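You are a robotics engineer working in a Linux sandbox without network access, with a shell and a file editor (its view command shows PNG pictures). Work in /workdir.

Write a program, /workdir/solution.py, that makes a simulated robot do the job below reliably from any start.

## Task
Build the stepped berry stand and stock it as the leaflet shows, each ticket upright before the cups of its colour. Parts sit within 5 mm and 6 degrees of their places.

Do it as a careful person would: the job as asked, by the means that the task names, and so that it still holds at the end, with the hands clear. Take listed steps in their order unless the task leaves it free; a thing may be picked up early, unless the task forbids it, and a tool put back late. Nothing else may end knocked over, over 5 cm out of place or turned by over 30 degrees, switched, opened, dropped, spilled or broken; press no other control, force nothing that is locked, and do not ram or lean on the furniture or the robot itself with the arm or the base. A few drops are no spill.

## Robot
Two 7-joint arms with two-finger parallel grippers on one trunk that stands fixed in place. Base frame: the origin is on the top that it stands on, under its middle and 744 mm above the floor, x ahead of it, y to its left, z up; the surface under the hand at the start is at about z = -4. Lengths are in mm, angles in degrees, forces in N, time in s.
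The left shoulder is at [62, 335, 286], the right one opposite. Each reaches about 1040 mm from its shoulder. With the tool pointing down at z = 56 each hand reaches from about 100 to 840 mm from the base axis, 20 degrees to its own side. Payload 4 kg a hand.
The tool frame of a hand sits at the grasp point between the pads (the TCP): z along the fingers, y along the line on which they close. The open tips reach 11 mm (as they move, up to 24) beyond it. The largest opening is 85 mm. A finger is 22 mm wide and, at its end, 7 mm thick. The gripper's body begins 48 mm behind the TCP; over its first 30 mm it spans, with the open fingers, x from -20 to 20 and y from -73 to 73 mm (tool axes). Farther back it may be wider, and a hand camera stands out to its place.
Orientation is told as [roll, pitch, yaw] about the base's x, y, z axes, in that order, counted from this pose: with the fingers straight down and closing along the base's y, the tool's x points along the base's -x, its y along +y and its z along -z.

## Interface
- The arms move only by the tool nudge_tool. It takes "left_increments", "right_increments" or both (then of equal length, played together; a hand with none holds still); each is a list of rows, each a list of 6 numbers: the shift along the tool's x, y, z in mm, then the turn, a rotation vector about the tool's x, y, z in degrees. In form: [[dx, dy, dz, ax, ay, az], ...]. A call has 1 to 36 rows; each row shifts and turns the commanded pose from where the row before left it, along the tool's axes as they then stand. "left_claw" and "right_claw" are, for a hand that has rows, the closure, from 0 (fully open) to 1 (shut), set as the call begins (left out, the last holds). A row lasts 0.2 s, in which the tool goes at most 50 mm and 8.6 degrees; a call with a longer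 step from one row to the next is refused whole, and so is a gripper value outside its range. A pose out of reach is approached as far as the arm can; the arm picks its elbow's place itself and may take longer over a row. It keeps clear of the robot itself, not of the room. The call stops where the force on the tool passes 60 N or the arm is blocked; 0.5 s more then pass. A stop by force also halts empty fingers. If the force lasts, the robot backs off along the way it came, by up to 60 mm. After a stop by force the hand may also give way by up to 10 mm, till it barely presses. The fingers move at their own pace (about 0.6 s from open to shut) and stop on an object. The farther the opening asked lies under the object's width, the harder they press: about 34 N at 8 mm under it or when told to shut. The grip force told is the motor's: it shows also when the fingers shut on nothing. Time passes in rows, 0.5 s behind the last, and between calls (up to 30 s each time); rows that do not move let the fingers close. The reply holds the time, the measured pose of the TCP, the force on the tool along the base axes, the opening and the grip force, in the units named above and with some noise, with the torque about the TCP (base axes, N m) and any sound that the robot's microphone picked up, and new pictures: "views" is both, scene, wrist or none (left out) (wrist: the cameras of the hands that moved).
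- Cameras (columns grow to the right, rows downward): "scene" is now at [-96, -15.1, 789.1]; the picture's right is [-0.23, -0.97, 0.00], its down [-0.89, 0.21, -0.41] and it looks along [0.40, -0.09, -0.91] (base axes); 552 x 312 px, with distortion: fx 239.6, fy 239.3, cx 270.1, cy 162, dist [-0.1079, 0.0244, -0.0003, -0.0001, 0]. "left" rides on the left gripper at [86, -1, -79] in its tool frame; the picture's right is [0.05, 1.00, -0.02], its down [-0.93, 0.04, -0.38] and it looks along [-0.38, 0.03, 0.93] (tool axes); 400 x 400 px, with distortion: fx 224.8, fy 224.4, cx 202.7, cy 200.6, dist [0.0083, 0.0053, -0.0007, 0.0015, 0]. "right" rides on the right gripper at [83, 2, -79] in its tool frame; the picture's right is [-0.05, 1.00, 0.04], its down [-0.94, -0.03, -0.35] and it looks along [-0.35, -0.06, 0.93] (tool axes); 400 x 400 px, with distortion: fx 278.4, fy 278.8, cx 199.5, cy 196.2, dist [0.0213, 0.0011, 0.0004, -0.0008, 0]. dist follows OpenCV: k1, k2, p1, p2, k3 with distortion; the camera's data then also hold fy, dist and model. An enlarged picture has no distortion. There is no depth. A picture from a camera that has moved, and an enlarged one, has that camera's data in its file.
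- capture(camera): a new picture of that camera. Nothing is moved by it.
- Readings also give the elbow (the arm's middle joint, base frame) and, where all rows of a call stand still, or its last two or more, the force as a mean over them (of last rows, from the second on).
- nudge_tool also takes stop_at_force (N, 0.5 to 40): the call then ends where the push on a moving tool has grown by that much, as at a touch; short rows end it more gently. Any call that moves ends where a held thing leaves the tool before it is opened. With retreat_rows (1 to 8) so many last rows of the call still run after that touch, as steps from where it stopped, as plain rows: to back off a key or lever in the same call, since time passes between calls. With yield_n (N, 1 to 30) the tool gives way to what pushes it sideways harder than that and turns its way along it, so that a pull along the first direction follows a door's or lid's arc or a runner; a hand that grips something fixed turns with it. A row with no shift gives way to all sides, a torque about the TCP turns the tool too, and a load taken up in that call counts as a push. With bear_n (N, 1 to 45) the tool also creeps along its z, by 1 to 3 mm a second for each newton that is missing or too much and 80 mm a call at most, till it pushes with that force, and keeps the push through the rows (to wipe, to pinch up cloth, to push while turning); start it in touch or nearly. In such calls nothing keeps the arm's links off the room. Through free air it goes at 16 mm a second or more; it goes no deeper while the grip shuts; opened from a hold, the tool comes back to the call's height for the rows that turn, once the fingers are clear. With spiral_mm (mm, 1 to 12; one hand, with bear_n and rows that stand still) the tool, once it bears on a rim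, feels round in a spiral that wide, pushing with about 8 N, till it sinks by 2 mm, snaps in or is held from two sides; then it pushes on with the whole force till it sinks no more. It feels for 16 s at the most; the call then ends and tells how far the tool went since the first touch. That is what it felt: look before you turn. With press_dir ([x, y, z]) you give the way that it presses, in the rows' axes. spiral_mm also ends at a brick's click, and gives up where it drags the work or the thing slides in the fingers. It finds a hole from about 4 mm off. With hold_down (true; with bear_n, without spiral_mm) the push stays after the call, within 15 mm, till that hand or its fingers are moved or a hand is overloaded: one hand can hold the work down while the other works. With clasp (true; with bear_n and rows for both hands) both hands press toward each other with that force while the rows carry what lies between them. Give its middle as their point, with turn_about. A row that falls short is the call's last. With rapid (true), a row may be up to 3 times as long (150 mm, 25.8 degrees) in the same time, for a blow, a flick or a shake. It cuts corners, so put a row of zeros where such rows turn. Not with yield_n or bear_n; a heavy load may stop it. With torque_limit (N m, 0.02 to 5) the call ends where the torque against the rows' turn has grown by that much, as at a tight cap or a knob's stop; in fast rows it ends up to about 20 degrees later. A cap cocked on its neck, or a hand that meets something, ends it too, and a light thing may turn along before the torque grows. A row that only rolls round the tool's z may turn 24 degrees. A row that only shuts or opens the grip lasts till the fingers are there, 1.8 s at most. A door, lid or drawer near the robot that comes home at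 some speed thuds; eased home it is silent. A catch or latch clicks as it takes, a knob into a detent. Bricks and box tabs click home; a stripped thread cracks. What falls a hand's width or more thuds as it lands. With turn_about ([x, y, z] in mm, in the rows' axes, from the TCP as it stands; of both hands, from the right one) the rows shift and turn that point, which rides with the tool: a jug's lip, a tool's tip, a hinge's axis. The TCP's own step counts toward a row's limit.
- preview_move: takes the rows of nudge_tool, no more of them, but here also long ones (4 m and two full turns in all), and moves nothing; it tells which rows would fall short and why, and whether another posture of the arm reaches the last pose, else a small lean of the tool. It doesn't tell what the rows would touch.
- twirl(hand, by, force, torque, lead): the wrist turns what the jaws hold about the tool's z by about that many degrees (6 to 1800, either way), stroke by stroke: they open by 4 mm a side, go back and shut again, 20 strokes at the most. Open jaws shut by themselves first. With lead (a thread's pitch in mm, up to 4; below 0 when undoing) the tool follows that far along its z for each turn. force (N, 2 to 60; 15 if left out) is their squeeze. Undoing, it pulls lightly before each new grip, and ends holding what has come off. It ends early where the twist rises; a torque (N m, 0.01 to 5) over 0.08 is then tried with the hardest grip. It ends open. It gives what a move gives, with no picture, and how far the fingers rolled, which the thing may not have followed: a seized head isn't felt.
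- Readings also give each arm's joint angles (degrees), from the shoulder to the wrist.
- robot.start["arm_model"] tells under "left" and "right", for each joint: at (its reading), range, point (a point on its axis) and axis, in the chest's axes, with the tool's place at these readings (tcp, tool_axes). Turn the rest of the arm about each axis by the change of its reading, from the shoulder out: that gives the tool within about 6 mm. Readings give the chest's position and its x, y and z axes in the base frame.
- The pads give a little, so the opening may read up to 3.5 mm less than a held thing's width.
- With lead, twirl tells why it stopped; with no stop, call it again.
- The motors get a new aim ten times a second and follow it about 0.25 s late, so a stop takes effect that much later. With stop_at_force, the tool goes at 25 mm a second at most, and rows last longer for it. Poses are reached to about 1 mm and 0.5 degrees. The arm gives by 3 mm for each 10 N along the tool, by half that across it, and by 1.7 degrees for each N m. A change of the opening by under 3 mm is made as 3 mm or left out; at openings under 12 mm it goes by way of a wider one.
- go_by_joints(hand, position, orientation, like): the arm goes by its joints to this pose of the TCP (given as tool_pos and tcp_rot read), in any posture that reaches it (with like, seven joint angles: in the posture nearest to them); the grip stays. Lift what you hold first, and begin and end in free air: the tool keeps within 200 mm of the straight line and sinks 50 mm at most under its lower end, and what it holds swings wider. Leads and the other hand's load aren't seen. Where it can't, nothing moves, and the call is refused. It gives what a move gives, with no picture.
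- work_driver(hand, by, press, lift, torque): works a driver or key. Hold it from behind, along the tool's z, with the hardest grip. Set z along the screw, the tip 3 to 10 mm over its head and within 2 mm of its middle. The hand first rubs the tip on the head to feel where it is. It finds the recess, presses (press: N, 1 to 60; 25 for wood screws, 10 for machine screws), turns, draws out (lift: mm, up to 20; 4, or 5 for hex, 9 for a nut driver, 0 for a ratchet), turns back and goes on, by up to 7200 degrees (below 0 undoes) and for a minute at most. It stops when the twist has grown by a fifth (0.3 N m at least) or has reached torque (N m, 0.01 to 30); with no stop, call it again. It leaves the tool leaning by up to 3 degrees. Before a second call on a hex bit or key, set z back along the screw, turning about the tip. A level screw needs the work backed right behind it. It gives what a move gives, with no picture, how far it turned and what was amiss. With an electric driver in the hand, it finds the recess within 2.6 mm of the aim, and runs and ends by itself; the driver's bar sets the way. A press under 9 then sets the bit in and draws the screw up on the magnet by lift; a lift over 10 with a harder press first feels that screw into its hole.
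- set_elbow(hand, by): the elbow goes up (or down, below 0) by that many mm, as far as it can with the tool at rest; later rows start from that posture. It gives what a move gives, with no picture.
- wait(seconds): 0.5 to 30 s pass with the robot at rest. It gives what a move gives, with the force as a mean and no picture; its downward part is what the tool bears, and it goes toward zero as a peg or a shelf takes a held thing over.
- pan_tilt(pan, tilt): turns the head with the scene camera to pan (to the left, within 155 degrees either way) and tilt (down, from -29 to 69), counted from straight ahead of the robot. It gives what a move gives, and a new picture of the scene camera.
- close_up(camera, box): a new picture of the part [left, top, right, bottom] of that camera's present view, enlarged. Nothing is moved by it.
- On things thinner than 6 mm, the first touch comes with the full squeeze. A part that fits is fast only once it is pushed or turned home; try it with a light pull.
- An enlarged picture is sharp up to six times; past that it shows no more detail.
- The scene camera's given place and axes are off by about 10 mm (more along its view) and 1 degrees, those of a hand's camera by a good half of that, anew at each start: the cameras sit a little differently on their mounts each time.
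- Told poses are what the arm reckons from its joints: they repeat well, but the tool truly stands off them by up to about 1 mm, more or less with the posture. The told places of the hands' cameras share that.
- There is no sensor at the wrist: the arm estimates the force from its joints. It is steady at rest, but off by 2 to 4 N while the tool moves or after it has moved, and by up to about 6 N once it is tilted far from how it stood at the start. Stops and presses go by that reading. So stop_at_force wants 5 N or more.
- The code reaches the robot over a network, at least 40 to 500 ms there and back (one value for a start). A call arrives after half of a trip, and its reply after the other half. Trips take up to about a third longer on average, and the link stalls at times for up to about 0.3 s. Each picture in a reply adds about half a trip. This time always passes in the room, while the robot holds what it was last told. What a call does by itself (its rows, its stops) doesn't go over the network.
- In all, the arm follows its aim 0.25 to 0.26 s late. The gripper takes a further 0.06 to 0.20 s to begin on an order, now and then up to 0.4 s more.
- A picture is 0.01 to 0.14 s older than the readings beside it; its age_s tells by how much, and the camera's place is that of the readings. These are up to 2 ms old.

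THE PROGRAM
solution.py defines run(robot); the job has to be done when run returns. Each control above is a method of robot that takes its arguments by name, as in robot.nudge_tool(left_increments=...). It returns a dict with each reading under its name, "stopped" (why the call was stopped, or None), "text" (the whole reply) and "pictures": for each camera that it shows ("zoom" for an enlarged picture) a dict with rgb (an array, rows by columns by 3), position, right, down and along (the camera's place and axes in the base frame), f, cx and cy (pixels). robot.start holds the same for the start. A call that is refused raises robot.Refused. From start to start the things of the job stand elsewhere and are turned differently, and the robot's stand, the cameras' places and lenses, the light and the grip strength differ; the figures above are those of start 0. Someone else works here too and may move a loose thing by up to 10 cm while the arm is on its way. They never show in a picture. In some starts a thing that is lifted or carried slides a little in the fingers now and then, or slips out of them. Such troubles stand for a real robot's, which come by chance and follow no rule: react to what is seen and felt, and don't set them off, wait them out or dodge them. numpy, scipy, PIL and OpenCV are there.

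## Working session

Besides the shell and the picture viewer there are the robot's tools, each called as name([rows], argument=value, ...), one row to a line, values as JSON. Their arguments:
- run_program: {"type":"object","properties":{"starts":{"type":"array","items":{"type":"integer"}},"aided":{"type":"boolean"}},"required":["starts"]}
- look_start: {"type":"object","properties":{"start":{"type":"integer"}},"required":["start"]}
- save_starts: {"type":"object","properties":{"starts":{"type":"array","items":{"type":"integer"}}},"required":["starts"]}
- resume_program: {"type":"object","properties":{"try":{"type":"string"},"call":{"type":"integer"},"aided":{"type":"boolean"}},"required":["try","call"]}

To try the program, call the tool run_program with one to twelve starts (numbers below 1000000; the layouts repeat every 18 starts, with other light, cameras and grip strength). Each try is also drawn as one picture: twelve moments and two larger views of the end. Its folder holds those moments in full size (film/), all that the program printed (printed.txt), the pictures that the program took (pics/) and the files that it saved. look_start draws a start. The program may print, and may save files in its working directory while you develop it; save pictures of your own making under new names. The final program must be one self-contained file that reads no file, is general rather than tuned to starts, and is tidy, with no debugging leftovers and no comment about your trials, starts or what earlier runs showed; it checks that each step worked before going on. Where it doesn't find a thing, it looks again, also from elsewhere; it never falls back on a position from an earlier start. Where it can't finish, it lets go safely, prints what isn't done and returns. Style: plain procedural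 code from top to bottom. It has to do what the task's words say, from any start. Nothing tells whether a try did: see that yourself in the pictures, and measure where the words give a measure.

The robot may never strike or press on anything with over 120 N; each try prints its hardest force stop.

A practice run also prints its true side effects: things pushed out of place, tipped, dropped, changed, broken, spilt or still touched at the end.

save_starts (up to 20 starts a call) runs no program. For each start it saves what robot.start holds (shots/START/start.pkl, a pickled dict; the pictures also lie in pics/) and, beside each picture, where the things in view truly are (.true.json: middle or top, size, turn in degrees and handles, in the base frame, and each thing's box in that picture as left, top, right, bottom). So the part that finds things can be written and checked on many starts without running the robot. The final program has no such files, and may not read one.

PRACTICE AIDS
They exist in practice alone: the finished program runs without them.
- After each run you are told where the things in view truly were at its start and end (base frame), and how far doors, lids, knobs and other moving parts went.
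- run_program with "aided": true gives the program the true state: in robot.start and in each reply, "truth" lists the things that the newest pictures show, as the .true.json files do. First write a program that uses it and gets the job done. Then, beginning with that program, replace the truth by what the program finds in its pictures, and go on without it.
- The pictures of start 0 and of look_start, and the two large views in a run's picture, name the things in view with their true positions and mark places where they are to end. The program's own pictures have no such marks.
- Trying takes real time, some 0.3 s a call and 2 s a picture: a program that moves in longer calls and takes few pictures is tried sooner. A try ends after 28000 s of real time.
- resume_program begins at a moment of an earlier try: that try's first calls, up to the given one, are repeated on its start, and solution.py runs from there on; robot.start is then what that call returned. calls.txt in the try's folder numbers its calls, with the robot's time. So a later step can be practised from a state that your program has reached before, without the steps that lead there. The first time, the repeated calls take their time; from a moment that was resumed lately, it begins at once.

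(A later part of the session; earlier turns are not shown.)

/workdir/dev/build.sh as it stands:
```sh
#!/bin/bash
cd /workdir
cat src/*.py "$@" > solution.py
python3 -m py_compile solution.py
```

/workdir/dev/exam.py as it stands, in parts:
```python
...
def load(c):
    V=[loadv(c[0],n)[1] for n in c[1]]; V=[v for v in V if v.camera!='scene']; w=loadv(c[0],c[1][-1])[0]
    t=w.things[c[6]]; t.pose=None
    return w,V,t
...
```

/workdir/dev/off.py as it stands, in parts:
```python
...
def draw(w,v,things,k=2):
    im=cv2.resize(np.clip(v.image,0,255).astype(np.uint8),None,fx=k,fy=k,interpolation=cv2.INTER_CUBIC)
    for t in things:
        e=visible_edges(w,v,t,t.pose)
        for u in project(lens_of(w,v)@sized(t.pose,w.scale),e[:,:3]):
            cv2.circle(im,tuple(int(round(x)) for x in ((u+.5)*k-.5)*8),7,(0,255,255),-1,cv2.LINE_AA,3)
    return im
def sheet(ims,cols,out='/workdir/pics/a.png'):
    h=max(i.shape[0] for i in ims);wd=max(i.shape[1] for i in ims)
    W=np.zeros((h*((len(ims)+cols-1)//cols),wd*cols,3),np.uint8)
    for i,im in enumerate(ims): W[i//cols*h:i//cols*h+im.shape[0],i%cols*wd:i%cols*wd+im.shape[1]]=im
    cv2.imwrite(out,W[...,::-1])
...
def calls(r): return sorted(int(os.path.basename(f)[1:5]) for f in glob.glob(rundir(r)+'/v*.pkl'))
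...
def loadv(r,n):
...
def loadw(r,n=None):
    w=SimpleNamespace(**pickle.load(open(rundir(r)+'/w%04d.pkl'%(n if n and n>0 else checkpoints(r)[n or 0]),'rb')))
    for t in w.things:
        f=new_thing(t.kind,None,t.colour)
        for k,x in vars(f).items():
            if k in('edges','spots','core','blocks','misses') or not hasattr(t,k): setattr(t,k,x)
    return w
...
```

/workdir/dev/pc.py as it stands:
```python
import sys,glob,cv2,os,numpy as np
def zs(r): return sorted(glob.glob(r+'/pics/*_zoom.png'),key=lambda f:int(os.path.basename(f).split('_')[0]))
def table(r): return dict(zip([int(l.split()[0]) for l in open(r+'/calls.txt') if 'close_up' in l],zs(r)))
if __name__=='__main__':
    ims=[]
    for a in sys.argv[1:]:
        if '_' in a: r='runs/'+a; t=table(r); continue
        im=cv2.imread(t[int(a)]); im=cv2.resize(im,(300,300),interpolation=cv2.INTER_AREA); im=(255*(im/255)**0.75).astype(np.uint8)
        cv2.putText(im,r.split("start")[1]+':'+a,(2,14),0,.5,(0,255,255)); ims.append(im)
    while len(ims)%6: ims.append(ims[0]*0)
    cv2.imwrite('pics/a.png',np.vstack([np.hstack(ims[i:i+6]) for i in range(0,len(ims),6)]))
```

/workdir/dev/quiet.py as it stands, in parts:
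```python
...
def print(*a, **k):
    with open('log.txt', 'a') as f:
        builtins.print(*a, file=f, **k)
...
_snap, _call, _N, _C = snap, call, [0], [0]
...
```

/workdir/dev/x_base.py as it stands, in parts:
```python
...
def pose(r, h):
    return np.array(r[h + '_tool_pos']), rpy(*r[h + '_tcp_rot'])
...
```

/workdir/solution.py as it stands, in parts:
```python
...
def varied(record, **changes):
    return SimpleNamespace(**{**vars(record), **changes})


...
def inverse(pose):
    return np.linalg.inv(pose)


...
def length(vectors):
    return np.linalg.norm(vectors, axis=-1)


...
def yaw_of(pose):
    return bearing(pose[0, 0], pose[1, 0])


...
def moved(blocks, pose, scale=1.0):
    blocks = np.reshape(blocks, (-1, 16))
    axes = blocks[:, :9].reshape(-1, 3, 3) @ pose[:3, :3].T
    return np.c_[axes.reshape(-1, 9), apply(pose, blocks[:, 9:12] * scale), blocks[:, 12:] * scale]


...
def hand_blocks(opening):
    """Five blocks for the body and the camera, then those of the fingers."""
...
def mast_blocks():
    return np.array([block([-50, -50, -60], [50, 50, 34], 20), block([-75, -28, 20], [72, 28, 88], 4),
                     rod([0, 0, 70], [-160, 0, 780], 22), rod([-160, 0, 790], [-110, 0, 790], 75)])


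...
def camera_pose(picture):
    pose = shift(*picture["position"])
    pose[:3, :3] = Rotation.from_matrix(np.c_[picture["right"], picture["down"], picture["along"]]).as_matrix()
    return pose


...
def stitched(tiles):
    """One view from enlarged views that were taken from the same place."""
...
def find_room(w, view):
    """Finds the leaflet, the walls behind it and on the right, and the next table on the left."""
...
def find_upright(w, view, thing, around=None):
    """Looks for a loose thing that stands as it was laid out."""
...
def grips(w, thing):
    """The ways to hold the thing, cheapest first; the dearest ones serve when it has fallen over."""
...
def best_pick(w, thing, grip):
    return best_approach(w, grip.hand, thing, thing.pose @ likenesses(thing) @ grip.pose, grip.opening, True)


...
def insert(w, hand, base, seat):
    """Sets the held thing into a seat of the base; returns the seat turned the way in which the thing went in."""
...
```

View /workdir/pics/a.png

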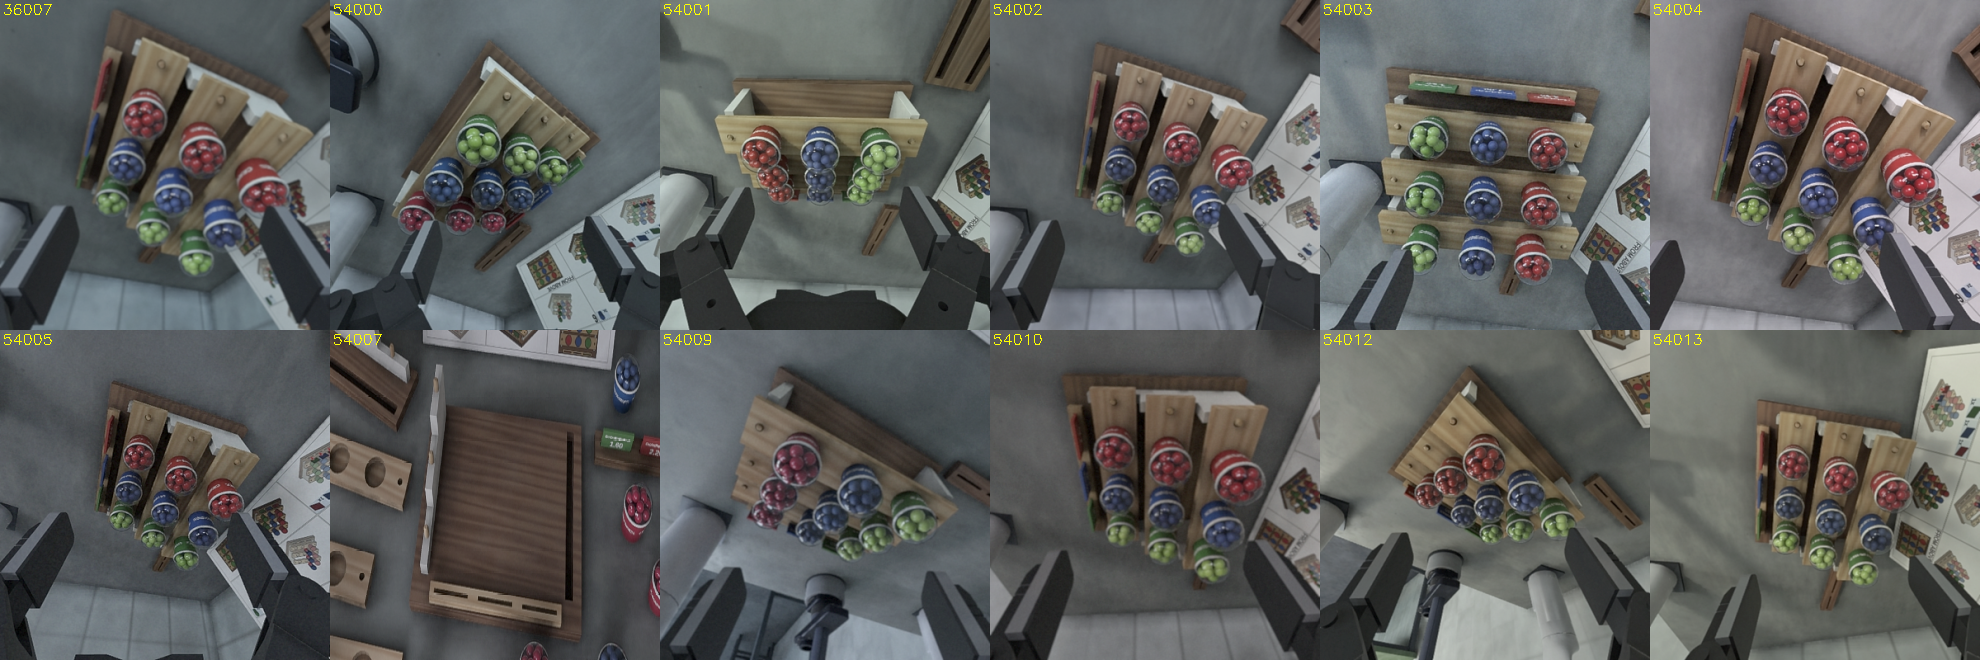

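```bash
cd /workdir && cat src/70_plan.py
```

```text
# ---------------------------------------------------------------- planning a transfer

def new_grip(point, width, depth, facing, lean, cost):
    """A way to hold a thing: the pads close on the point, and their tips reach the depth beyond it.

    Unleaned, the hand comes down the z of the facing pose and closes along its y.
    """
    pose = shift(*point) @ facing @ turn(Y, lean) @ DOWN @ shift(z=depth - tip_reach(width))
    cost += (lean / 16) ** 2
    return SimpleNamespace(pose=pose, width=width, lean=lean, release=min(width + SLACK, 85), cost=cost)


def low_grip(point, width, above, facing, lean, cost):
    """A grip on a flat thing in which the tips stay just above the point on its underside."""
    return new_grip(point + (above + 11 * abs(np.sin(np.radians(lean)))) * facing[:3, 2], width, 0, facing, lean, cost)


def grips(w, thing):
    """The ways to hold the thing, cheapest first; the dearest ones serve when it has fallen over."""
    s, plain, leans = w.scale, np.eye(4), np.array([0, 12, -12, 24, -24, 36, -36, 48, -48])
    spins = turn(Z, [0, 180])
    if thing.kind == "cup":
        # Leaning finger tips slip over a cup's rim, where level ones may catch.
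        rim, width = s * (CUP.rim - 1) * Z, 2 * s * CUP.rim_radius
        found = [new_grip(rim, width, depth, plain, side * lean, 8 - depth / 2 + 8 * (lean < 20))
                 for depth in (16, 12) for lean in (14, 24, 32, 40, 48, 58, 68, 82, 100, 118) for side in (1, -1)]
    elif thing.kind == "side":
        found = [new_grip(s * np.array([6, 0, z]), s * SIDE.thickness, 14, spin, lean, (z - 50) / 20 + 3 * i)
                 for z in (50, 56) for i, spin in enumerate(spins) for lean in leans]
        found += [low_grip(s * np.array([x, face * SIDE.thickness / 2, top / 2]), s * top, 1.5,
                           turn(X, 90 * face) @ spin, lean, cost)
                  for x, top, cost in ((-12, SIDE.low + SIDE.rise, 10), (-40, SIDE.low, 14))
                  for face in (-1, 1) for spin in spins for lean in leans]
    elif thing.kind == "tread":
        found = [low_grip(x * X, s * TREAD.width, 2.5, plain, lean, abs(x) / 10 + abs(lean) / 12)
                 for x in (0, 25, -25, 50, -50, 75, -75, 100, -100) for lean in leans]
        found += [low_grip(s * (x * X + TREAD.height * Z), s * TREAD.width, 1.5, turn(X, 180), lean, 10 + x / 10)
                  for x in (0, 60) for lean in (0, 25, 45)]
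        found += [new_grip(s * np.array([x, 14, TREAD.height / 2]), s * TREAD.height, 14, turn(X, -90) @ spin, lean, 10)
                  for x in (-37, 37) for spin in spins for lean in (0, 25, 45)]
    else:
        # A ticket is held by its faces, near the end away from the camera, so that the knuckles pass between the cups.
        found = [new_grip([x * s, 0, s * TICKET.height - 5], s * TICKET.thickness, 7, plain, lean, abs(x - 17) / 10)
                 for x in (17, 22, 8, -17) for lean in leans]
        flat, underside = turn(X, -90), -s * TICKET.thickness / 2
        found += [low_grip(underside * Y + 27 * s * Z, s * TICKET.length, 0.7, flat @ turn(Z, -90) @ spin, lean, 30)
                  for spin in spins for lean in [*leans, 60]]
        found += [low_grip(np.array([0, underside, s * TICKET.height / 2]), s * TICKET.height, 0.7, flat @ spin, 0, 32)
                  for spin in spins]
    body, fitting = moved(thing.blocks, plain, s), []
    for grip in found:
        balls = beads(hand_blocks(grip.width)[:5], 8)
        if clearance(apply(grip.pose, balls[:, :3])[None], balls[:, 3], body)[0] > 3:
            fitting += [varied(grip, hand=hand, opening=min(grip.width + spare, 85), cost=grip.cost + 5 * i)
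                        for i, spare in enumerate(SPARES) for hand in HANDS]
    return sorted(fitting, key=lambda grip: grip.cost)


def best_approach(w, hand, thing, tools, opening, picking):
    """Cost, tool pose and first posture of the best of several ways to pick or place, the other arm being parked."""
    w = varied(w, reading={**w.reading, other_hand(hand) + "_joint angles": PARKED})
    balls, lowered = beads(hand_blocks(opening), 6), varied(w, table=w.table - 12)
    back, up = tools @ shift(z=-HOVER if picking else -60), shift(z=LIFT) @ tools
    above = apply(tools, balls[:, :3])[..., 2] - balls[:, 3] - w.table
    # Only the finger tips may come close to the table, and a plan leaves room for a load that sits a little askew.
    room = (above[:, balls[:, 2] < -20].min(1) - 6 * (w.held[hand] is None)) * (above.min(1) > 0) * (tools[:, 2, 2] < 0)
    for poses in [tools @ shift(z=-short) for short in (0, 15, 35, 60)] + [back, shift(z=LIFT / 2) @ tools, up]:
        alive = room > 1
        if alive.any():
            room[alive] = np.minimum(room[alive], hand_room(lowered, hand, poses[alive], balls, [thing]))
    alive = room > 1
    if not alive.any():
        return np.inf, None, None
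    paths = np.stack([back, (back + tools) / 2, tools, (tools + up) / 2, up], 1)[alive]
    joints, cost = best_postures(w, hand, paths if picking else paths[:, ::-1], [thing])
    cost += 6 * np.maximum(1 - room[alive] / 12, 0) ** 2 + (joints[:, 6] / 200) ** 2
    cost += 15 * np.abs(tools[alive, 2, 1]) * (thing.kind == "cup")
    for across in thing.snags if picking else ():  # lines along which the fingers have failed to grip it
        cost += 6 * (tools[alive, :3, 1] @ across) ** 8
    return cost.min(), tools[alive][cost.argmin()], joints[cost.argmin()]


def best_pick(w, thing, grip):
    return best_approach(w, grip.hand, thing, thing.pose @ likenesses(thing) @ grip.pose, grip.opening, True)


def best_place(w, thing, grip, targets):
    return best_approach(w, grip.hand, thing, targets @ grip.pose, grip.release, False)


def plan_transfer(w, things, options, targets):
    """The thing and the grip with which one of the targets is reached most easily, or None."""
    best = None
    for grip in options:
        for thing in things:
            limit = best.cost if best else np.inf
            cost = grip.cost + thing.misses[grip.hand] * w.random.uniform(1, 4)
            cost += 0.5 * (np.abs(joints_of(w, other_hand(grip.hand)) - PARKED).max() > 10)
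            if cost < limit:
                effort, tool, joints = best_pick(w, thing, grip)
                cost += effort
            if cost < limit:
                effort, end, _ = best_place(w, thing, grip, targets)
                cost += effort
            if cost < limit:
                best = SimpleNamespace(thing=thing, hand=grip.hand, grip=grip, cost=cost, tool=tool, joints=joints,
                                       target=end @ inverse(grip.pose))
    return best


def on_table(w, thing):
    """Blocks for all that stands on the table beside the thing."""
    return np.vstack([surroundings(w, [thing])[1:], mast_blocks(), own_column(w, "left"), own_column(w, "right")])


def free_rests(w, thing, turned):
    """Poses in which the thing, so turned, can rest on a free part of the table: the best few for each direction."""
    places = grid([120, -480], [600, 481], 30, w.table)
    blocks, balls = on_table(w, thing), beads(moved(thing.blocks, resting(w, thing, turned), w.scale), 20)
    rests = [np.empty((0, 4, 4))]
    for yaw in turn(Z, np.arange(0, 360, 30)):
        poses = np.array([shift(*place) for place in places]) @ yaw
        room = clearance(apply(poses, balls[:, :3]), balls[:, 3], blocks)
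        best = np.argsort(length(places - 340 * X) / 15 - np.minimum(room, 55) + w.random.uniform(0, 8, len(room)))[:4]
        rests.append(poses[best[room[best] > 18]] @ resting(w, thing, turned))
    return np.concatenate(rests)


def free_slots(w, thing):
    """Poses in which the thing, if it is a ticket, can stand in the rack."""
    tickets = [other for other in w.things if other.kind == thing.kind == "ticket"]
    taken = [other.pose for other in tickets if other is not thing and other.pose is not None]
    return np.reshape([other.rack @ likenesses(thing) for other in tickets
                       if other.rack is not None and all(gap(other.rack, pose)[0] > 45 for pose in taken)], (-1, 4, 4))


def rest_choices(w, thing):
    """Groups of poses in which the thing can be put down, the safest first: in a rack, upright, on end, as it lies."""
    if thing.kind == "ticket":
        yield free_slots(w, thing)
        racks = [side.rack for side in w.things if side.kind == "side" and side.rack is not None]
        yield np.reshape([rack @ shift(x) @ turn(X, lean) @ likenesses(thing)
                          for rack in racks for x in (-60, 0, 60) for lean in (-12, 12)], (-1, 4, 4))
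    for angle in {"side": (0, 90), "tread": (0, 90, -90)}.get(thing.kind, [0]):
        yield free_rests(w, thing, turn(Y, angle))
    if thing.kind == "cup":
        yield np.concatenate([free_rests(w, thing, turn(Y, side * LYING["cup"][1])) for side in (-1, 1)])
    else:
        lying = np.concatenate([turn(X, tilt) @ likenesses(thing) for tilt in LYING[thing.kind]])
        yield free_rests(w, thing, lying[np.argmax(lying[:, 2, :3] @ thing.pose[2, :3])])


def seating(options):
    """The grips that serve at the stand, where a steep one would put the camera behind a tread."""
    return [grip for grip in options if abs(grip.lean) <= 60]


def plan_relay(w, thing, options, goals, choices):
    """A transfer of the thing to a rest from which it can be taken to a goal or at least to a safer rest; or None."""
    without = varied(w, things=[other for other in w.things if other is not thing])
    first = [grip for grip in options if best_pick(w, thing, grip)[0] < np.inf]
    final = [grip for grip in seating(options) if best_place(w, thing, grip, goals)[0] < np.inf]
    stages = [(final, goals)]
    for rests in choices if first and final else ():
        untried = rests
        for _ in range(8):
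            plan = len(untried) and plan_transfer(w, [thing], first, untried)
            if not plan:
                break
            if any(plan_transfer(without, [varied(thing, pose=plan.target)], *stage) for stage in stages):
                return plan
            untried = untried[[max(gap(rest, plan.target)) > 20 for rest in untried]]
        if len(untried) and tilt_of(thing.pose) > 20:
            stages.append(([grip for grip in options if best_place(w, thing, grip, untried[:12])[0] < np.inf], untried))
    return None


def plan_fetch(w, things, options, goals):
    """A transfer of one of the things to a goal or to a rest on its way; a fallen cup or ticket is stood up first."""
    plan = None
    for thing in things:
        if thing.colour and tilt_of(thing.pose) > 10:
            plan = plan or plan_relay(w, thing, options, goals, [next(rest_choices(w, thing))])
    plan = plan or plan_transfer(w, things, seating(options), goals)
    for thing in things:
        plan = plan or plan_relay(w, thing, options, goals, rest_choices(w, thing))
    return plan


def pushing_tools(w, thing, way, fingers, on_top):
    """Poses of all sorts in which the finger tips stand just over the thing or just behind it, seen along the way."""
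    points, middle = apply(sized(thing.pose, w.scale), thing.edges[:, :3]), middle_of(w, thing, thing.pose)
    back, side, low = np.abs(apply(inverse(way), points - middle).min(0))
    tools = np.array([twist([0, 0, 0, *w.random.uniform(-28, 28, 2), 0]) @ spin @ DOWN @ shift(z=-tip_reach(0))
                      for spin in turn(Z, np.arange(360))])
    tools[:, 2, 3] -= (apply(tools, fingers[:, :3])[..., 2] - fingers[:, 3]).min(1)
    over = [0, -5, low + 3], [back / 2, 5, low + 3]
    behind = [-back - 18, -side / 2, 1 - low], [-back, side / 2, low / 2 - 1.5]
    tools[:, :3, 3] += middle + apply(way, w.random.uniform(*over if on_top else behind, (360, 3)))
    return tools[clearance(apply(tools, fingers[:, :3]), fingers[:, 3], moved(thing.blocks, thing.pose, w.scale)) > 2]


def plan_shove(w, thing, on_top):
    """A stroke with which the shut fingers push a hemmed-in thing toward the open, or drag it by its top; or None."""
    body, fingers = beads(moved(thing.blocks, thing.pose, w.scale), 8), beads(hand_blocks(0), 6)
    blocks, distances, best = on_table(w, thing), np.arange(0, 121, 10), None
    for way in turn(Z, np.arange(0, 360, 15)):
        places = body[:, :3] + distances[:, None, None] * way[:3, 0]
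        room = clearance(places, body[:, 3], blocks)
        costs = distances / 18 + length(places.mean(1) - 340 * X) / 12 - np.minimum(room, 60) / 3
        costs += w.random.uniform(0, 3)
        costs[(np.cumsum(room < min(room[0], 1) - 2.5) > 0) | (distances < 20)] = np.inf
        if not costs.min() < (best.cost if best else np.inf):
            continue
        stroke, tools = (distances[costs.argmin()] + 10) * way[:3, 0], pushing_tools(w, thing, way, fingers, on_top)
        for share in np.linspace(0, 1, 6):
            tools = tools[clearance(apply(tools, fingers[:, :3]) + share * stroke, fingers[:, 3], blocks) > 1]
        for hand in HANDS if len(tools) else ():
            cost, tool, joints = best_approach(w, hand, thing, tools, 0, True)
            if tool is not None:
                cost += costs.min() + best_approach(w, hand, thing, shift(*stroke) @ tool[None], 0, True)[0]
            if cost < (best.cost if best else np.inf):
                best = SimpleNamespace(thing=thing, hand=hand, cost=cost, tool=tool, joints=joints, stroke=stroke,
                                       on_top=on_top)
    return best
```

look_start(start=54007)

```text
clock: 0.0
left_tool_pos: [376.6, -10.2, 235.6]
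left_tcp_rot: [0.0, 0.0, 0.1]
left_wrist_force: [0.0, 0.0, 0.0]
left_moment: [0.0, 0.0, 0.0]
left_width: 85.3
left_grip_force: 0.0
left_joint angles: [49.5, 24.5, 3.8, 88.6, -1.7, 66.9, 134.5]
left_elbow: [178.0, 200.0, 667.9]
right_tool_pos: [444.5, -416.8, 290.6]
right_tcp_rot: [0.0, 0.0, 0.0]
right_wrist_force: [0.0, 0.0, 0.0]
right_moment: [0.0, 0.0, 0.0]
right_width: 85.3
right_grip_force: 0.0
right_joint angles: [40.5, 26.1, 78.8, 96.4, -26.1, 79.4, -137.7]
right_elbow: [211.9, -213.8, 661.0]
chest position: [0.1, -0.1, 285.8]
chest axes: [[1.0, 0.0003, 0.0], [-0.0003, 1.0, 0.0], [0.0, 0.0, 1.0]]
head pan, tilt: [8.5, 58.3]
pictures: runs/078_start54007/pics/000_scene.png, runs/078_start54007/pics/000_right.png, runs/078_start54007/pics/000_left.png
```

```bash
cd /workdir && cat > dev/short.py <<'E'
_checkpoint = checkpoint
def checkpoint(w):
    _checkpoint(w)
    if _C[0] > 1300: raise RuntimeError('cut short')
E
dev/build.sh dev/quiet.py dev/short.py
```

```text
(no output)
```

run_program(starts=[54007,54004], aided=true)

```text
start 54007: the program crashed; ended at 1987 s after 1398 calls; force stops 0; side effects: none; picture: runs/079_start54007/film.png
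truly, at the start (base frame, mm): grooved plinth middle [368.0, -36.0, 8.0], turned -97.0 degrees; stepped side middle [560.0, 278.0, 58.0], turned 63.0 degrees; stepped side middle [608.0, 254.0, 58.0], turned 63.0 degrees; cup tread middle [201.0, 293.0, -3.0], turned 81.0 degrees; cup tread middle [319.0, 358.0, -3.0], turned -102.0 degrees; cup tread middle [445.0, 294.0, -3.0], turned -105.0 degrees; cranberry cup middle [177.0, -87.0, 26.0], turned 75.0 degrees; cranberry cup middle [353.0, -294.0, 26.0], turned -91.0 degrees; cranberry cup middle [265.0, -329.0, 26.0], turned 169.0 degrees; cranberry ticket middle [439.0, -354.0, 16.0], turned -98.0 degrees; blueberry cup middle [531.0, -306.0, 26.0], turned 112.0 degrees; blueberry cup middle [609.0, -430.0, 26.0], turned 5.0 degrees; blueberry cup middle [174.0, -217.0, 26.0], turned 99.0 degrees; blueberry ticket middle [427.0, -433.0, 16.0], turned 82.0 degrees; gooseberry cup middle [147.0, 110.0, 26.0], turned -50.0 degrees; gooseberry cup middle [154.0, -368.0, 26.0], turned 163.0 degrees
truly, at the end (base frame, mm): grooved plinth middle [368.0, -36.0, 8.0], turned -97.0 degrees; stepped side middle [363.0, -170.0, 58.0], turned -7.0 degrees; stepped side middle [397.0, 95.0, 58.0], turned -7.0 degrees; cup tread middle [450.0, -47.0, 110.0], turned 83.0 degrees; cup tread middle [380.0, -38.0, 76.0], turned -97.0 degrees; cup tread middle [310.0, -29.0, 41.0], turned 83.0 degrees; cranberry cup middle [460.0, 31.0, 143.0], turned 85.0 degrees; cranberry cup middle [320.0, 51.0, 74.0], turned 41.0 degrees; cranberry cup middle [389.0, 40.0, 109.0], turned 112.0 degrees; cranberry ticket middle [439.0, -354.0, 16.0], turned -98.0 degrees; blueberry cup middle [535.0, -312.0, 26.0], turned 103.0 degrees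; blueberry cup middle [380.0, -39.0, 109.0], turned -123.0 degrees; blueberry cup middle [309.0, -30.0, 74.0], turned -30.0 degrees; blueberry ticket middle [427.0, -433.0, 16.0], turned 82.0 degrees; gooseberry cup middle [147.0, 110.0, 26.0], turned -50.0 degrees; gooseberry cup middle [154.0, -368.0, 26.0], turned 163.0 degrees
Traceback (most recent call last):
  File "solution.py", line 2350, in run
    elif build(w):
         ~~~~~^^^
  File "solution.py", line 2313, in build
    checkpoint(w)  # DEV
    ~~~~~~~~~~^^^
  File "solution.py", line 2410, in checkpoint
    if _C[0] > 1300: raise RuntimeError('cut short')
                     ^^^^^^^^^^^^^^^^^^^^^^^^^^^^^^^
RuntimeError: cut short

start 54004: the program crashed; ended at 2034 s after 1329 calls; force stops 0; side effects: none; picture: runs/079_start54004/film.png
truly, at the start (base frame, mm): grooved plinth middle [350.0, -39.0, 9.0], turned -80.0 degrees; stepped side middle [487.0, 297.0, 57.0], turned 81.0 degrees; stepped side middle [538.0, 289.0, 57.0], turned 81.0 degrees; cup tread middle [72.0, 213.0, -2.0], turned -178.0 degrees; cup tread middle [304.0, 300.0, -2.0], turned -89.0 degrees; cup tread middle [382.0, 333.0, -2.0], turned -88.0 degrees; cranberry cup middle [360.0, -263.0, 26.0], turned 150.0 degrees; cranberry cup middle [428.0, -342.0, 26.0], turned -64.0 degrees; cranberry cup middle [331.0, -486.0, 26.0], turned 69.0 degrees; cranberry ticket middle [509.0, -314.0, 16.0], turned -83.0 degrees; blueberry cup middle [448.0, -473.0, 26.0], turned -64.0 degrees; blueberry cup middle [122.0, -191.0, 26.0], turned -145.0 degrees; blueberry cup middle [565.0, -249.0, 26.0], turned -153.0 degrees; blueberry ticket middle [499.0, -238.0, 17.0], turned -83.0 degrees; gooseberry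 cup middle [111.0, 14.0, 26.0], turned -54.0 degrees; gooseberry cup middle [330.0, -375.0, 26.0], turned -143.0 degrees
truly, at the end (base frame, mm): grooved plinth middle [350.0, -39.0, 9.0], turned -80.0 degrees; stepped side middle [339.0, 91.0, 57.0], turned 10.0 degrees; stepped side middle [383.0, -164.0, 57.0], turned 10.0 degrees; cup tread middle [428.0, -25.0, 108.0], turned -80.0 degrees; cup tread middle [293.0, -48.0, 41.0], turned 100.0 degrees; cup tread middle [362.0, -37.0, 75.0], turned -80.0 degrees; cranberry cup middle [414.0, 52.0, 140.0], turned -88.0 degrees; cranberry cup middle [348.0, 40.0, 107.0], turned 75.0 degrees; cranberry cup middle [281.0, 28.0, 73.0], turned -123.0 degrees; cranberry ticket middle [509.0, -314.0, 16.0], turned -83.0 degrees; blueberry cup middle [448.0, -473.0, 26.0], turned -64.0 degrees; blueberry cup middle [122.0, -191.0, 26.0], turned -144.0 degrees; blueberry cup middle [565.0, -249.0, 26.0], turned -153.0 degrees; blueberry ticket middle [499.0, -238.0, 17.0], turned -83.0 degrees; gooseberry cup middle [111.0, 14.0, 26.0], turned -54.0 degrees; gooseberry cup middle [330.0, -375.0, 26.0], turned -143.0 degrees
Traceback (most recent call last):
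  File "solution.py", line 2350, in run
    elif build(w):
         ~~~~~^^^
  File "solution.py", line 2313, in build
    checkpoint(w)  # DEV
    ~~~~~~~~~~^^^
  File "solution.py", line 2410, in checkpoint
    if _C[0] > 1300: raise RuntimeError('cut short')
                     ^^^^^^^^^^^^^^^^^^^^^^^^^^^^^^^
RuntimeError: cut short
```

```bash
cd /workdir && cp dev/final_v4.py solution.py; grep -v "^strength\|  board\|  stand\|  in \|watch\|loose" runs/079_start54007/log.txt | cut -c1-260 | head -24; echo; grep -E "strength|wedge|trace|cost|Trying|slide" runs/079_start54004/log.txt | cut -c1-230 | head -70
```

```text
calibrated {'left': array([-2.53, -2.27, -6.75,  0.22, -0.15, -0.7 , -0.1 ]), 'right': array([  0.14,  -4.31, -25.45,  -0.56,  -0.35,  -0.25,  -0.  ]), 'scene': array([ 0.92, -7.43, 16.24,  0.5 , -0.01,  0.63,  0.05])} [0.96 0.96 1.   0.97 0.99 0.99 1.   1.   
  tread 0.95  tread 0.94  tread 0.94  side 0.79  side 0.79  red cup 0.93  green cup 0.82  blue cup 0.86  red cup 0.89  green cup 0.78  blue cup 0.86  red cup 0.89  green cup 0.11  blue cup 0.83  red ticket 1.0  green ticket 1.0  blue ticket 1.0  green cup 0.87
leaflet ['red', 'blue', 'green'] [22 22] [np.float64(40.53533380681818), np.float64(40.81090198863637), np.float64(35.31045809659091)]
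== call 78 clock 159.7 cpu 38
side left cost 3.2 lean 0 [606.71 252.69  -6.37]
  grip -0.2 49.3
  seat side [ 0.07 -0.2   0.28 -0.24 -0.   -0.09] 0.8 229
== call 106 clock 200.9 cpu 40
side left cost 0.7 lean 0 [560.5  278.47  -6.37]
  grip -0.2 49.0
  seat side [ 0.3  -0.17  0.09 -0.28 -0.22 -0.06] 0.87 227
== call 134 clock 237.0 cpu 42
tread left cost 0.2 lean 0 [444.82 293.31 -10.38]
  grip -0.0 51.9
  seat tread [ 0.14  1.2  -0.15  0.11 -0.21  0.07] 0.95 174
== call 162 clock 284.4 cpu 43
tread right cost 2.2 lean 12 [319.09 356.62 -10.36]
  grip -0.0 51.3
  seat tread [-0.08 -0.19 -0.02  0.2  -0.01 -0.06] 0.94 176
== call 191 clock 327.6 cpu 45
tread right cost 6.3 lean 12 [200.41 293.06 -10.4 ]
  grip -0.0 51.5
  seat tread [ 0.01  0.2  -0.01 -0.06  0.    0.08] 0.89 162
== call 217 clock 362.6 cpu 47

strength 60.2
strength 60.3
strength 60.2
strength 60.3
strength 60.3
strength 60.6
side left cost 1.2 lean 0 [486.97 298.    -4.76]
side left cost 0.8 lean 0 [179.14 -74.5   -4.8 ]
  side 0.0Trying again: the side is not where it was.
side left cost 2.7 lean 12 [538.47 290.13  -4.93]
tread right cost 3.8 lean 0 [303.45 300.    -8.85]
  tread 0.74Trying again: the tread is not where it was.
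tread right cost 5.3 lean 12 [269.76 384.42  -8.73]
tread right cost 1.8 lean 12 [381.84 333.77  -8.82]
tread right cost 9.3 lean 12 [ 72.86 213.63  -8.78]
red cup right cost 2.4 lean 24 [ 359.7  -261.64   -8.78]
  trace 0.3 -0.44 -0/-0.4/0.1 0/-0.4/0.2 2/-0.0/0.7 5/-0.0/1.6 7/-0.0/2.0 9/-0.0/2.3
  slid 24.7  wedge 3.3 2.6 2.4 True
  trace -0.06 -0.08 0/-0.1/0.1 0/-0.1/0.0 4/-0.1/0.6 6/-0.1/1.5 8/0.3/2.4 10/0.3/2.5
  slid 24.8  wedge 2.9 2.6 2.5 True
Trying again: the fingers did not get hold of the red cup.
red cup right cost 2.4 lean 24 [ 428.38 -341.17   -8.78]
  trace 0.33 -0.47 0/-0.5/0.0 1/-0.5/0.0 3/-0.1/0.7 5/-0.1/0.6 6/-0.1/1.1 8/-0.1/2.1 10/0.3/2.2
  slid 24.1  wedge 2.5 1.8 2.3 True
  trace 0.03 -0.17 -0/-0.2/0.1 0/-0.2/0.0 0/-0.2/0.1 3/0.2/1.0 6/0.2/1.5 7/0.2/1.8 7/0.2/3.0 7/0.6/3.7 9/0.6/5.0 10/0.6/4.9 10/0.6/5.1 10/0.6/5.3 10/0.6/5.3 12/0.6/6.0
  slid 18.7  wedge 2.1 1.4 6.0 True
Trying again: the fingers did not get hold of the red cup.
red cup right cost 2.4 lean 24 [ 331.09 -485.24   -8.81]
  trace -0.24 -0.2 -0/-0.2/0.1 -1/-0.2/0.0 -0/-0.2/0.6 2/-0.2/1.2 3/-0.2/2.2 5/0.2/1.7 6/0.2/2.4 7/0.2/3.3 8/0.2/3.5 6/0.2/3.3 8/0.2/3.9 9/0.2/4.4 9/0.2/4.7 9/0.2/4.9 9/0.6/4.8 8/0.2/4.4 8/0.2/3.7 8/0.2/3.4 8/0.2/3.6 8/0.2/3.9 7/0
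  slid 2.5  wedge 1.8 1.8 3.5 False
  slide [ 0.   -0.25  0.    0.  ]  match 0.97  held [-0.1  -0.   -0.23  0.   -0.   -0.  ] 48.0 1.4
  slide [ 0.   -0.25  0.    0.  ]  match 0.94  held [ 0. -0. -0. -0.  0. -0.] 48.0 2.1
  slide [ 0.  -0.5  0.   0. ]  match 0.73  held [-0.1   0.   -0.23  0.   -0.   -0.  ] 48.0 1.8
  slide [ 0.  -0.5  0.   0. ]  match 0.7  held [-0. -0.  0. -0.  0. -0.] 48.0 1.6
  slide [ 0.  -0.5  0.   0. ]  match 0.71  held [-0. -0.  0.  0. -0.  0.] 48.0 1.5
  slide [ 0.  -0.5  0.   0. ]  match 0.72  held [ 0.  0. -0. -0.  0. -0.] 48.0 1.7
red cup left cost 3.1 lean 24 [ 428.66 -342.06   -8.33]
  trace 0.27 -0.31 1/-0.3/0.0 1/-0.3/0.6 3/-0.3/0.2 3/0.1/0.6 4/0.1/1.3 5/0.1/1.4 5/0.1/1.5 6/0.1/1.5 5/0.1/2.6 6/0.1/3.2 8/0.5/3.6 8/0.5/4.5 8/0.5/4.9 9/0.5/4.7 9/0.5/5.6 10/0.5/4.9 10/0.5/4.7 11/0.5/5.9
  slid 17.9  wedge 2.2 1.4 5.9 True
  trace -0.27 -0.17 0/-0.2/0.1 -0/-0.2/0.0 1/-0.2/0.0 2/-0.2/1.1 4/0.2/2.0 6/0.2/2.6 6/0.2/2.2 7/0.2/3.3 8/0.2/3.5 8/0.2/4.3 9/0.2/4.2 10/0.2/4.3 10/0.6/4.5 10/0.6/4.2 11/0.6/4.4
  slid 19.6  wedge 1.8 1.4 4.4 True
Trying again: the fingers did not get hold of the red cup.
red cup left cost 2.6 lean 24 [ 359.71 -263.7    -8.34]
  trace 0.03 -0.47 -0/-0.5/0.1 1/-0.5/0.0 1/-0.5/0.4 3/-0.1/0.5 5/-0.1/1.8 6/-0.1/1.9 7/-0.1/2.0 8/-0.1/2.7 9/0.3/4.0 9/0.3/4.2 10/0.3/4.4 10/0.3/4.5 11/0.3/4.4
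  slid 20.4  wedge 1.8 1.4 4.4 True
  trace -0.15 -0.29 -2/-0.3/0.0 -2/-0.3/0.1 0/-0.3/0.2 2/-0.3/0.7 3/-0.3/1.8 5/0.1/2.4 7/0.1/4.2 8/0.1/4.8 9/0.5/4.4 10/0.5/4.6 9/0.5/5.0 10/0.5/5.6 10/0.5/5.9 10/0.5/5.7 11/0.5/6.3
  slid 19.5  wedge 1.8 1.4 6.3 True
Trying again: the fingers did not get hold of the red cup.
red cup right cost 4.3 lean 24 [ 429.25 -342.     -7.72]
  trace -0.27 -0.17 1/-0.2/0.1 -0/-0.2/0.2 -0/-0.2/0.3 1/-0.2/0.8 3/-0.2/2.0 5/0.2/2.9 6/0.2/2.7 7/0.2/4.1 8/0.2/4.8 8/0.2/4.3 9/0.6/5.4 10/0.6/5.3 10/0.6/5.5 10/0.6/5.9 9/0.6/5.5 10/0.6/5.3 10/0.6/5.8 10/0.6/5.7 10/0.6/6.7 8/0.6/
  slid 2.9  wedge 1.8 1.4 4.8 False
  slide [ 0.   -0.25  0.    0.  ]  match 0.99  held [ 0.1   0.   -0.23 -0.   -0.    0.  ] 48.4 3.0
  slide [ 0.   -0.25  0.    0.  ]  match 0.92  held [-0. -0. -0. -0.  0.  0.] 48.4 2.4
  slide [ 0.  -0.5  0.   0. ]  match 0.59  held [ 0.1   0.   -0.23 -0.   -0.    0.  ] 48.4 2.5
  slide [ 0.   -0.25  0.    0.  ]  match 0.64  held [-0.1  -0.    0.23  0.   -0.   -0.  ] 48.4 3.1
  slide [ 0.   -0.25  0.    0.  ]  match 0.65  held [ 0.  0.  0.  0. -0.  0.] 48.4 2.4
  slide [ 0.  -0.5  0.   0. ]  match 0.64  held [ 0.1   0.   -0.23  0.   -0.   -0.  ] 48.4 3.3
red cup right cost 5.2 lean 24 [ 360.22 -263.68   -7.75]
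  trace -0.12 -0.25 -1/-0.2/0.1 -1/-0.2/0.0 -0/-0.2/0.1 -0/-0.2/0.5 -0/-0.2/0.5 1/-0.2/1.3 2/-0.2/1.5 4/0.2/3.0 6/0.2/3.6 7/0.2/4.0 8/0.2/3.7 8/0.2/3.7 11/0.6/4.2
  slid 14.2  wedge 1.9 1.4 4.2 True
  trace 0.06 -0.5 0/-0.5/0.0 -0/-0.5/0.1 0/-0.5/0.3 0/-0.5/0.3 0/-0.5/0.6 2/-0.1/1.2 4/-0.1/1.5 4/-0.1/2.2 5/-0.1/3.0 7/-0.1/3.1 7/-0.1/3.3 9/0.3/3.6 10/0.3/3.4 11/0.3/5.6
  slid 14.1  wedge 1.8 1.4 5.6 True
Trying again: the fingers did not get hold of the red cup.
red cup left cost 6.7 lean 24 [ 360.14 -263.42   -8.99]
  trace -0.21 -0.23 -0/-0.2/0.0 -2/-0.2/0.0 -2/-0.2/0.0 0/-0.2/0.6 1/-0.2/1.3 2/0.2/1.3 4/0.2/2.2 5/0.2/3.0 5/0.2/3.5 7/0.2/4.4 7/0.2/4.2 8/0.2/4.5 8/0.6/4.9 9/0.6/4.6 10/0.6/5.1 8/0.6/4.3 8/0.6/3.5 8/0.2/4.3 7/0.2/3.3 5/0.2/3.9 5
  slid 3.2  wedge 1.8 1.8 2.8 False
  slide [ 0.   -0.25  0.    0.  ]  match 0.99  held [ 0.1  -0.   -0.23  0.    0.    0.  ] 48.0 1.7
  slide [0. 0. 0. 0.]  match 0.94  held [-0.1   0.    0.23 -0.    0.    0.  ] 48.0 1.6
  slide [0.  2.5 3.5 0. ]  match 0.49  held [-1.39  0.03  2.22  0.01  3.5  -0.03] 48.0 1.7
  slide [0.   1.75 3.   0.  ]  match 0.56  held [ 0.47 -0.01 -0.63 -0.   -0.5   0.  ] 48.0 1.0
```

```bash
cd /workdir && cmp solution.py dev/final_v4.py && cat > /tmp/f.py <<'E'
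import sys; sys.path.insert(0,'/workdir/dev')
from off import *
from pc import zs
r='079_start54007'
w=loadw(r,134-28); print(w.top.low,w.top.high,w.top.frame[:2,3],yaw_of(w.top.frame),length(w.leaflet[:3,0]))
w0=loadw(r,78)
tiles=[loadv(r,n)[1] for n in calls(r)[:9]]
old=[varied(t,image=cv2.imread(f)[...,::-1].astype(np.float32)) for t,f in zip(tiles,zs('runs/077_start54007'))]
def pano(ts):
    v=stitched(ts); v.image=(v.image*w.balance['scene']).astype(np.float32); v.maps={}; return v
for name,ts in (('079',tiles),('077',old)):
    for seed in range(3):
        u=loadw(r,78); u.random=np.random.default_rng(seed); room=dict(u.room); poses=[t.pose for t in u.things]
        for t in u.things[1:]: t.pose=None
        find_room(u,pano(ts))
        for t,p in zip(u.things,poses): t.pose=p
        sides=[t for t in u.things if t.kind=='side']
        print(name,u.top.low,u.top.high,u.top.frame[:2,3],round(yaw_of(u.top.frame),1),round(length(u.leaflet[:3,0]),3),[round(min(best_pick(u,t,g)[0] for g in grips(u,t)[:12]),1) for t in sides])
sheet([np.clip(pano(old).image*1.5,0,255).astype(np.uint8)],1)
E
python3 /tmp/f.py; grep -n "close_up" runs/077_start54007/calls.txt | cut -c1-60 | sed -n 22,42p
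```

```text
[-700, np.int64(-596)] [np.int64(191), np.int64(621)] [612.2  -79.66] -6.605056094013449 0.9838420290475108
079 [-700, np.int64(-596)] [np.int64(191), np.int64(621)] [612.2  -79.66] -6.6 0.984 [np.float64(1.8), np.float64(1.8)]
079 [-700, np.int64(-596)] [np.int64(191), np.int64(621)] [612.2  -79.66] -6.6 0.984 [np.float64(1.8), np.float64(1.8)]
079 [-700, np.int64(-596)] [np.int64(191), np.int64(621)] [612.2  -79.66] -6.6 0.984 [np.float64(1.8), np.float64(1.8)]
077 [-700, np.int64(-596)] [np.int64(191), np.int64(621)] [612.2  -79.66] -6.6 0.984 [np.float64(1.8), np.float64(1.8)]
077 [-700, np.int64(-596)] [np.int64(191), np.int64(621)] [612.2  -79.66] -6.6 0.984 [np.float64(1.8), np.float64(1.8)]
077 [-700, np.int64(-596)] [np.int64(191), np.int64(621)] [612.2  -79.66] -6.6 0.984 [np.float64(1.8), np.float64(1.8)]
69:69 126.2 s close_up
72:72 129.9 s close_up
77:77 158.1 s close_up
80:80 163.4 s close_up
83:83 168.5 s close_up
86:86 172.8 s close_up
89:89 177.1 s close_up
92:92 181.5 s close_up
95:95 186.0 s close_up
98:98 192.9 s close_up
102:102 199.6 s close_up
103:103 200.7 s close_up
108:108 214.8 s close_up
110:110 216.8 s close_up
112:112 219.3 s close_up
114:114 221.7 s close_up
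117:117 226.3 s close_up
120:120 230.4 s close_up
121:121 230.5 s close_up
123:123 232.7 s close_up
127:127 237.7 s close_up
```

View /workdir/pics/a.png

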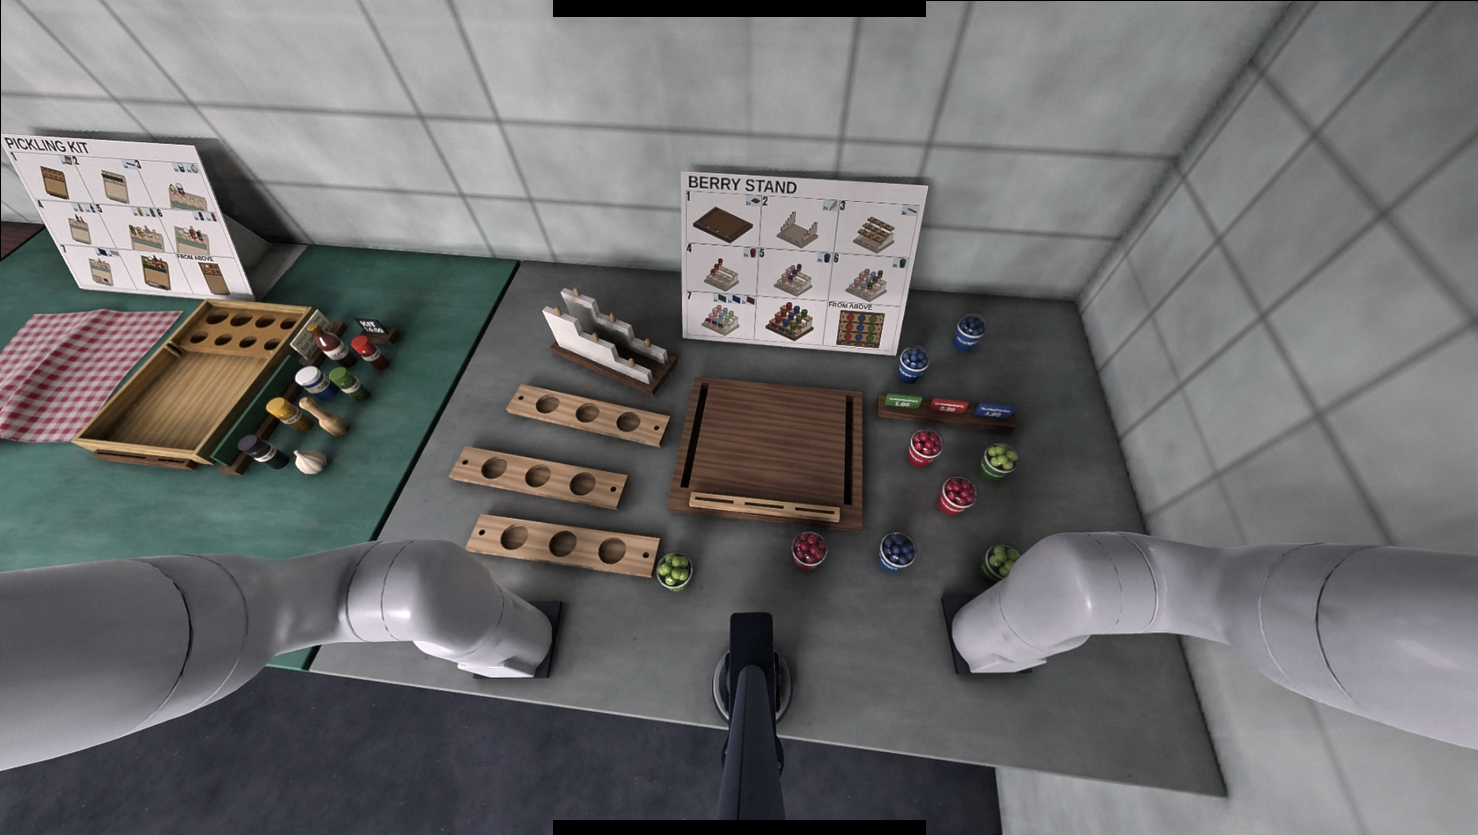

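```bash
cd /workdir && dev/build.sh && cat > /tmp/g.py <<'E'
import sys,json; sys.path.insert(0,'/workdir/dev')
from off import *
from pc import zs,table
r='079_start54007'
w=loadw(r,78)
tiles=[loadv(r,n)[1] for n in calls(r)[:9]]
old=[varied(t,image=cv2.imread(f)[...,::-1].astype(np.float32)) for t,f in zip(tiles,zs('runs/077_start54007'))]
def pano(ts):
    v=stitched(ts); v.image=(v.image*w.balance['scene']).astype(np.float32); v.maps={}; return v
v=pano(old)
for seed in range(8):
    u=loadw(r,78); u.random=np.random.default_rng(seed)
    sides=[t for t in u.things if t.kind=='side']
    for t in sides: t.pose=None
    for t in sides: find_upright(u,v,t)
    print([t.pose is not None and np.r_[t.pose[:2,3],yaw_of(t.pose)].round() for t in sides])
T=table('runs/077_start54007'); ims=[]
for n in (77,80,83,86,89,92,95,98):
    j=json.load(open(T[n][:-3]+'json')); im=cv2.imread(T[n])[...,::-1]
    cam='left' if abs(j['f']-w.cameras['left']['f'])<abs(j['f']-w.cameras['right']['f']) else 'right'
    hv=SimpleNamespace(camera=cam,pose=camera_pose(j),focal=j['f'],middle=np.r_[j['cx'],j['cy']],image=(im*w.balance[cam]).astype(np.float32),maps={},robot=mast_blocks())
    hv.robot=np.vstack([hv.robot,moved(hand_blocks(85)[:5],hv.pose@inverse(w.mount[cam]))])
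    for seed in range(2):
        u=loadw(r,78); u.random=np.random.default_rng(seed); t=[t for t in u.things if t.kind=='side' and t.pose[0,3]>600][0]; t.pose=None
        find_upright(u,hv,t); print(n,cam,t.pose is not None and np.r_[t.pose[:2,3],yaw_of(t.pose)].round())
    ims.append(draw(u,hv,[t] if t.pose is not None else [],1))
sheet(ims,4)
E
python3 /tmp/g.py; cp dev/final_v4.py solution.py
```

```text
  side 0.79  side 0.78[array([559., 277.,  63.]), array([607., 253.,  63.])]
  side 0.79  side 0.78[array([559., 277.,  63.]), array([607., 253.,  63.])]
  side 0.79  side 0.78[array([559., 277.,  63.]), array([607., 253.,  63.])]
  side 0.79  side 0.78[array([559., 277.,  63.]), array([607., 253.,  63.])]
  side 0.79  side 0.78[array([559., 277.,  63.]), array([607., 253.,  63.])]
  side 0.79  side 0.78[array([559., 277.,  63.]), array([607., 253.,  63.])]
  side 0.79  side 0.78[array([559., 277.,  63.]), array([607., 253.,  63.])]
  side 0.79  side 0.78[array([559., 277.,  63.]), array([607., 253.,  63.])]
  side 0.4477 right False
  side 0.4877 right False
  side 0.4380 right False
  side 0.4480 right False
  side 0.5883 right False
  side 0.5983 right False
  side 0.6286 right False
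  side 0.6286 right False
  side 0.589 right False
  side 0.3689 right False
  side 0.4592 right False
  side 0.5292 right False
  side 0.3595 right False
  side 0.3895 right False
  side 0.3398 right False
  side 0.3998 right False
```

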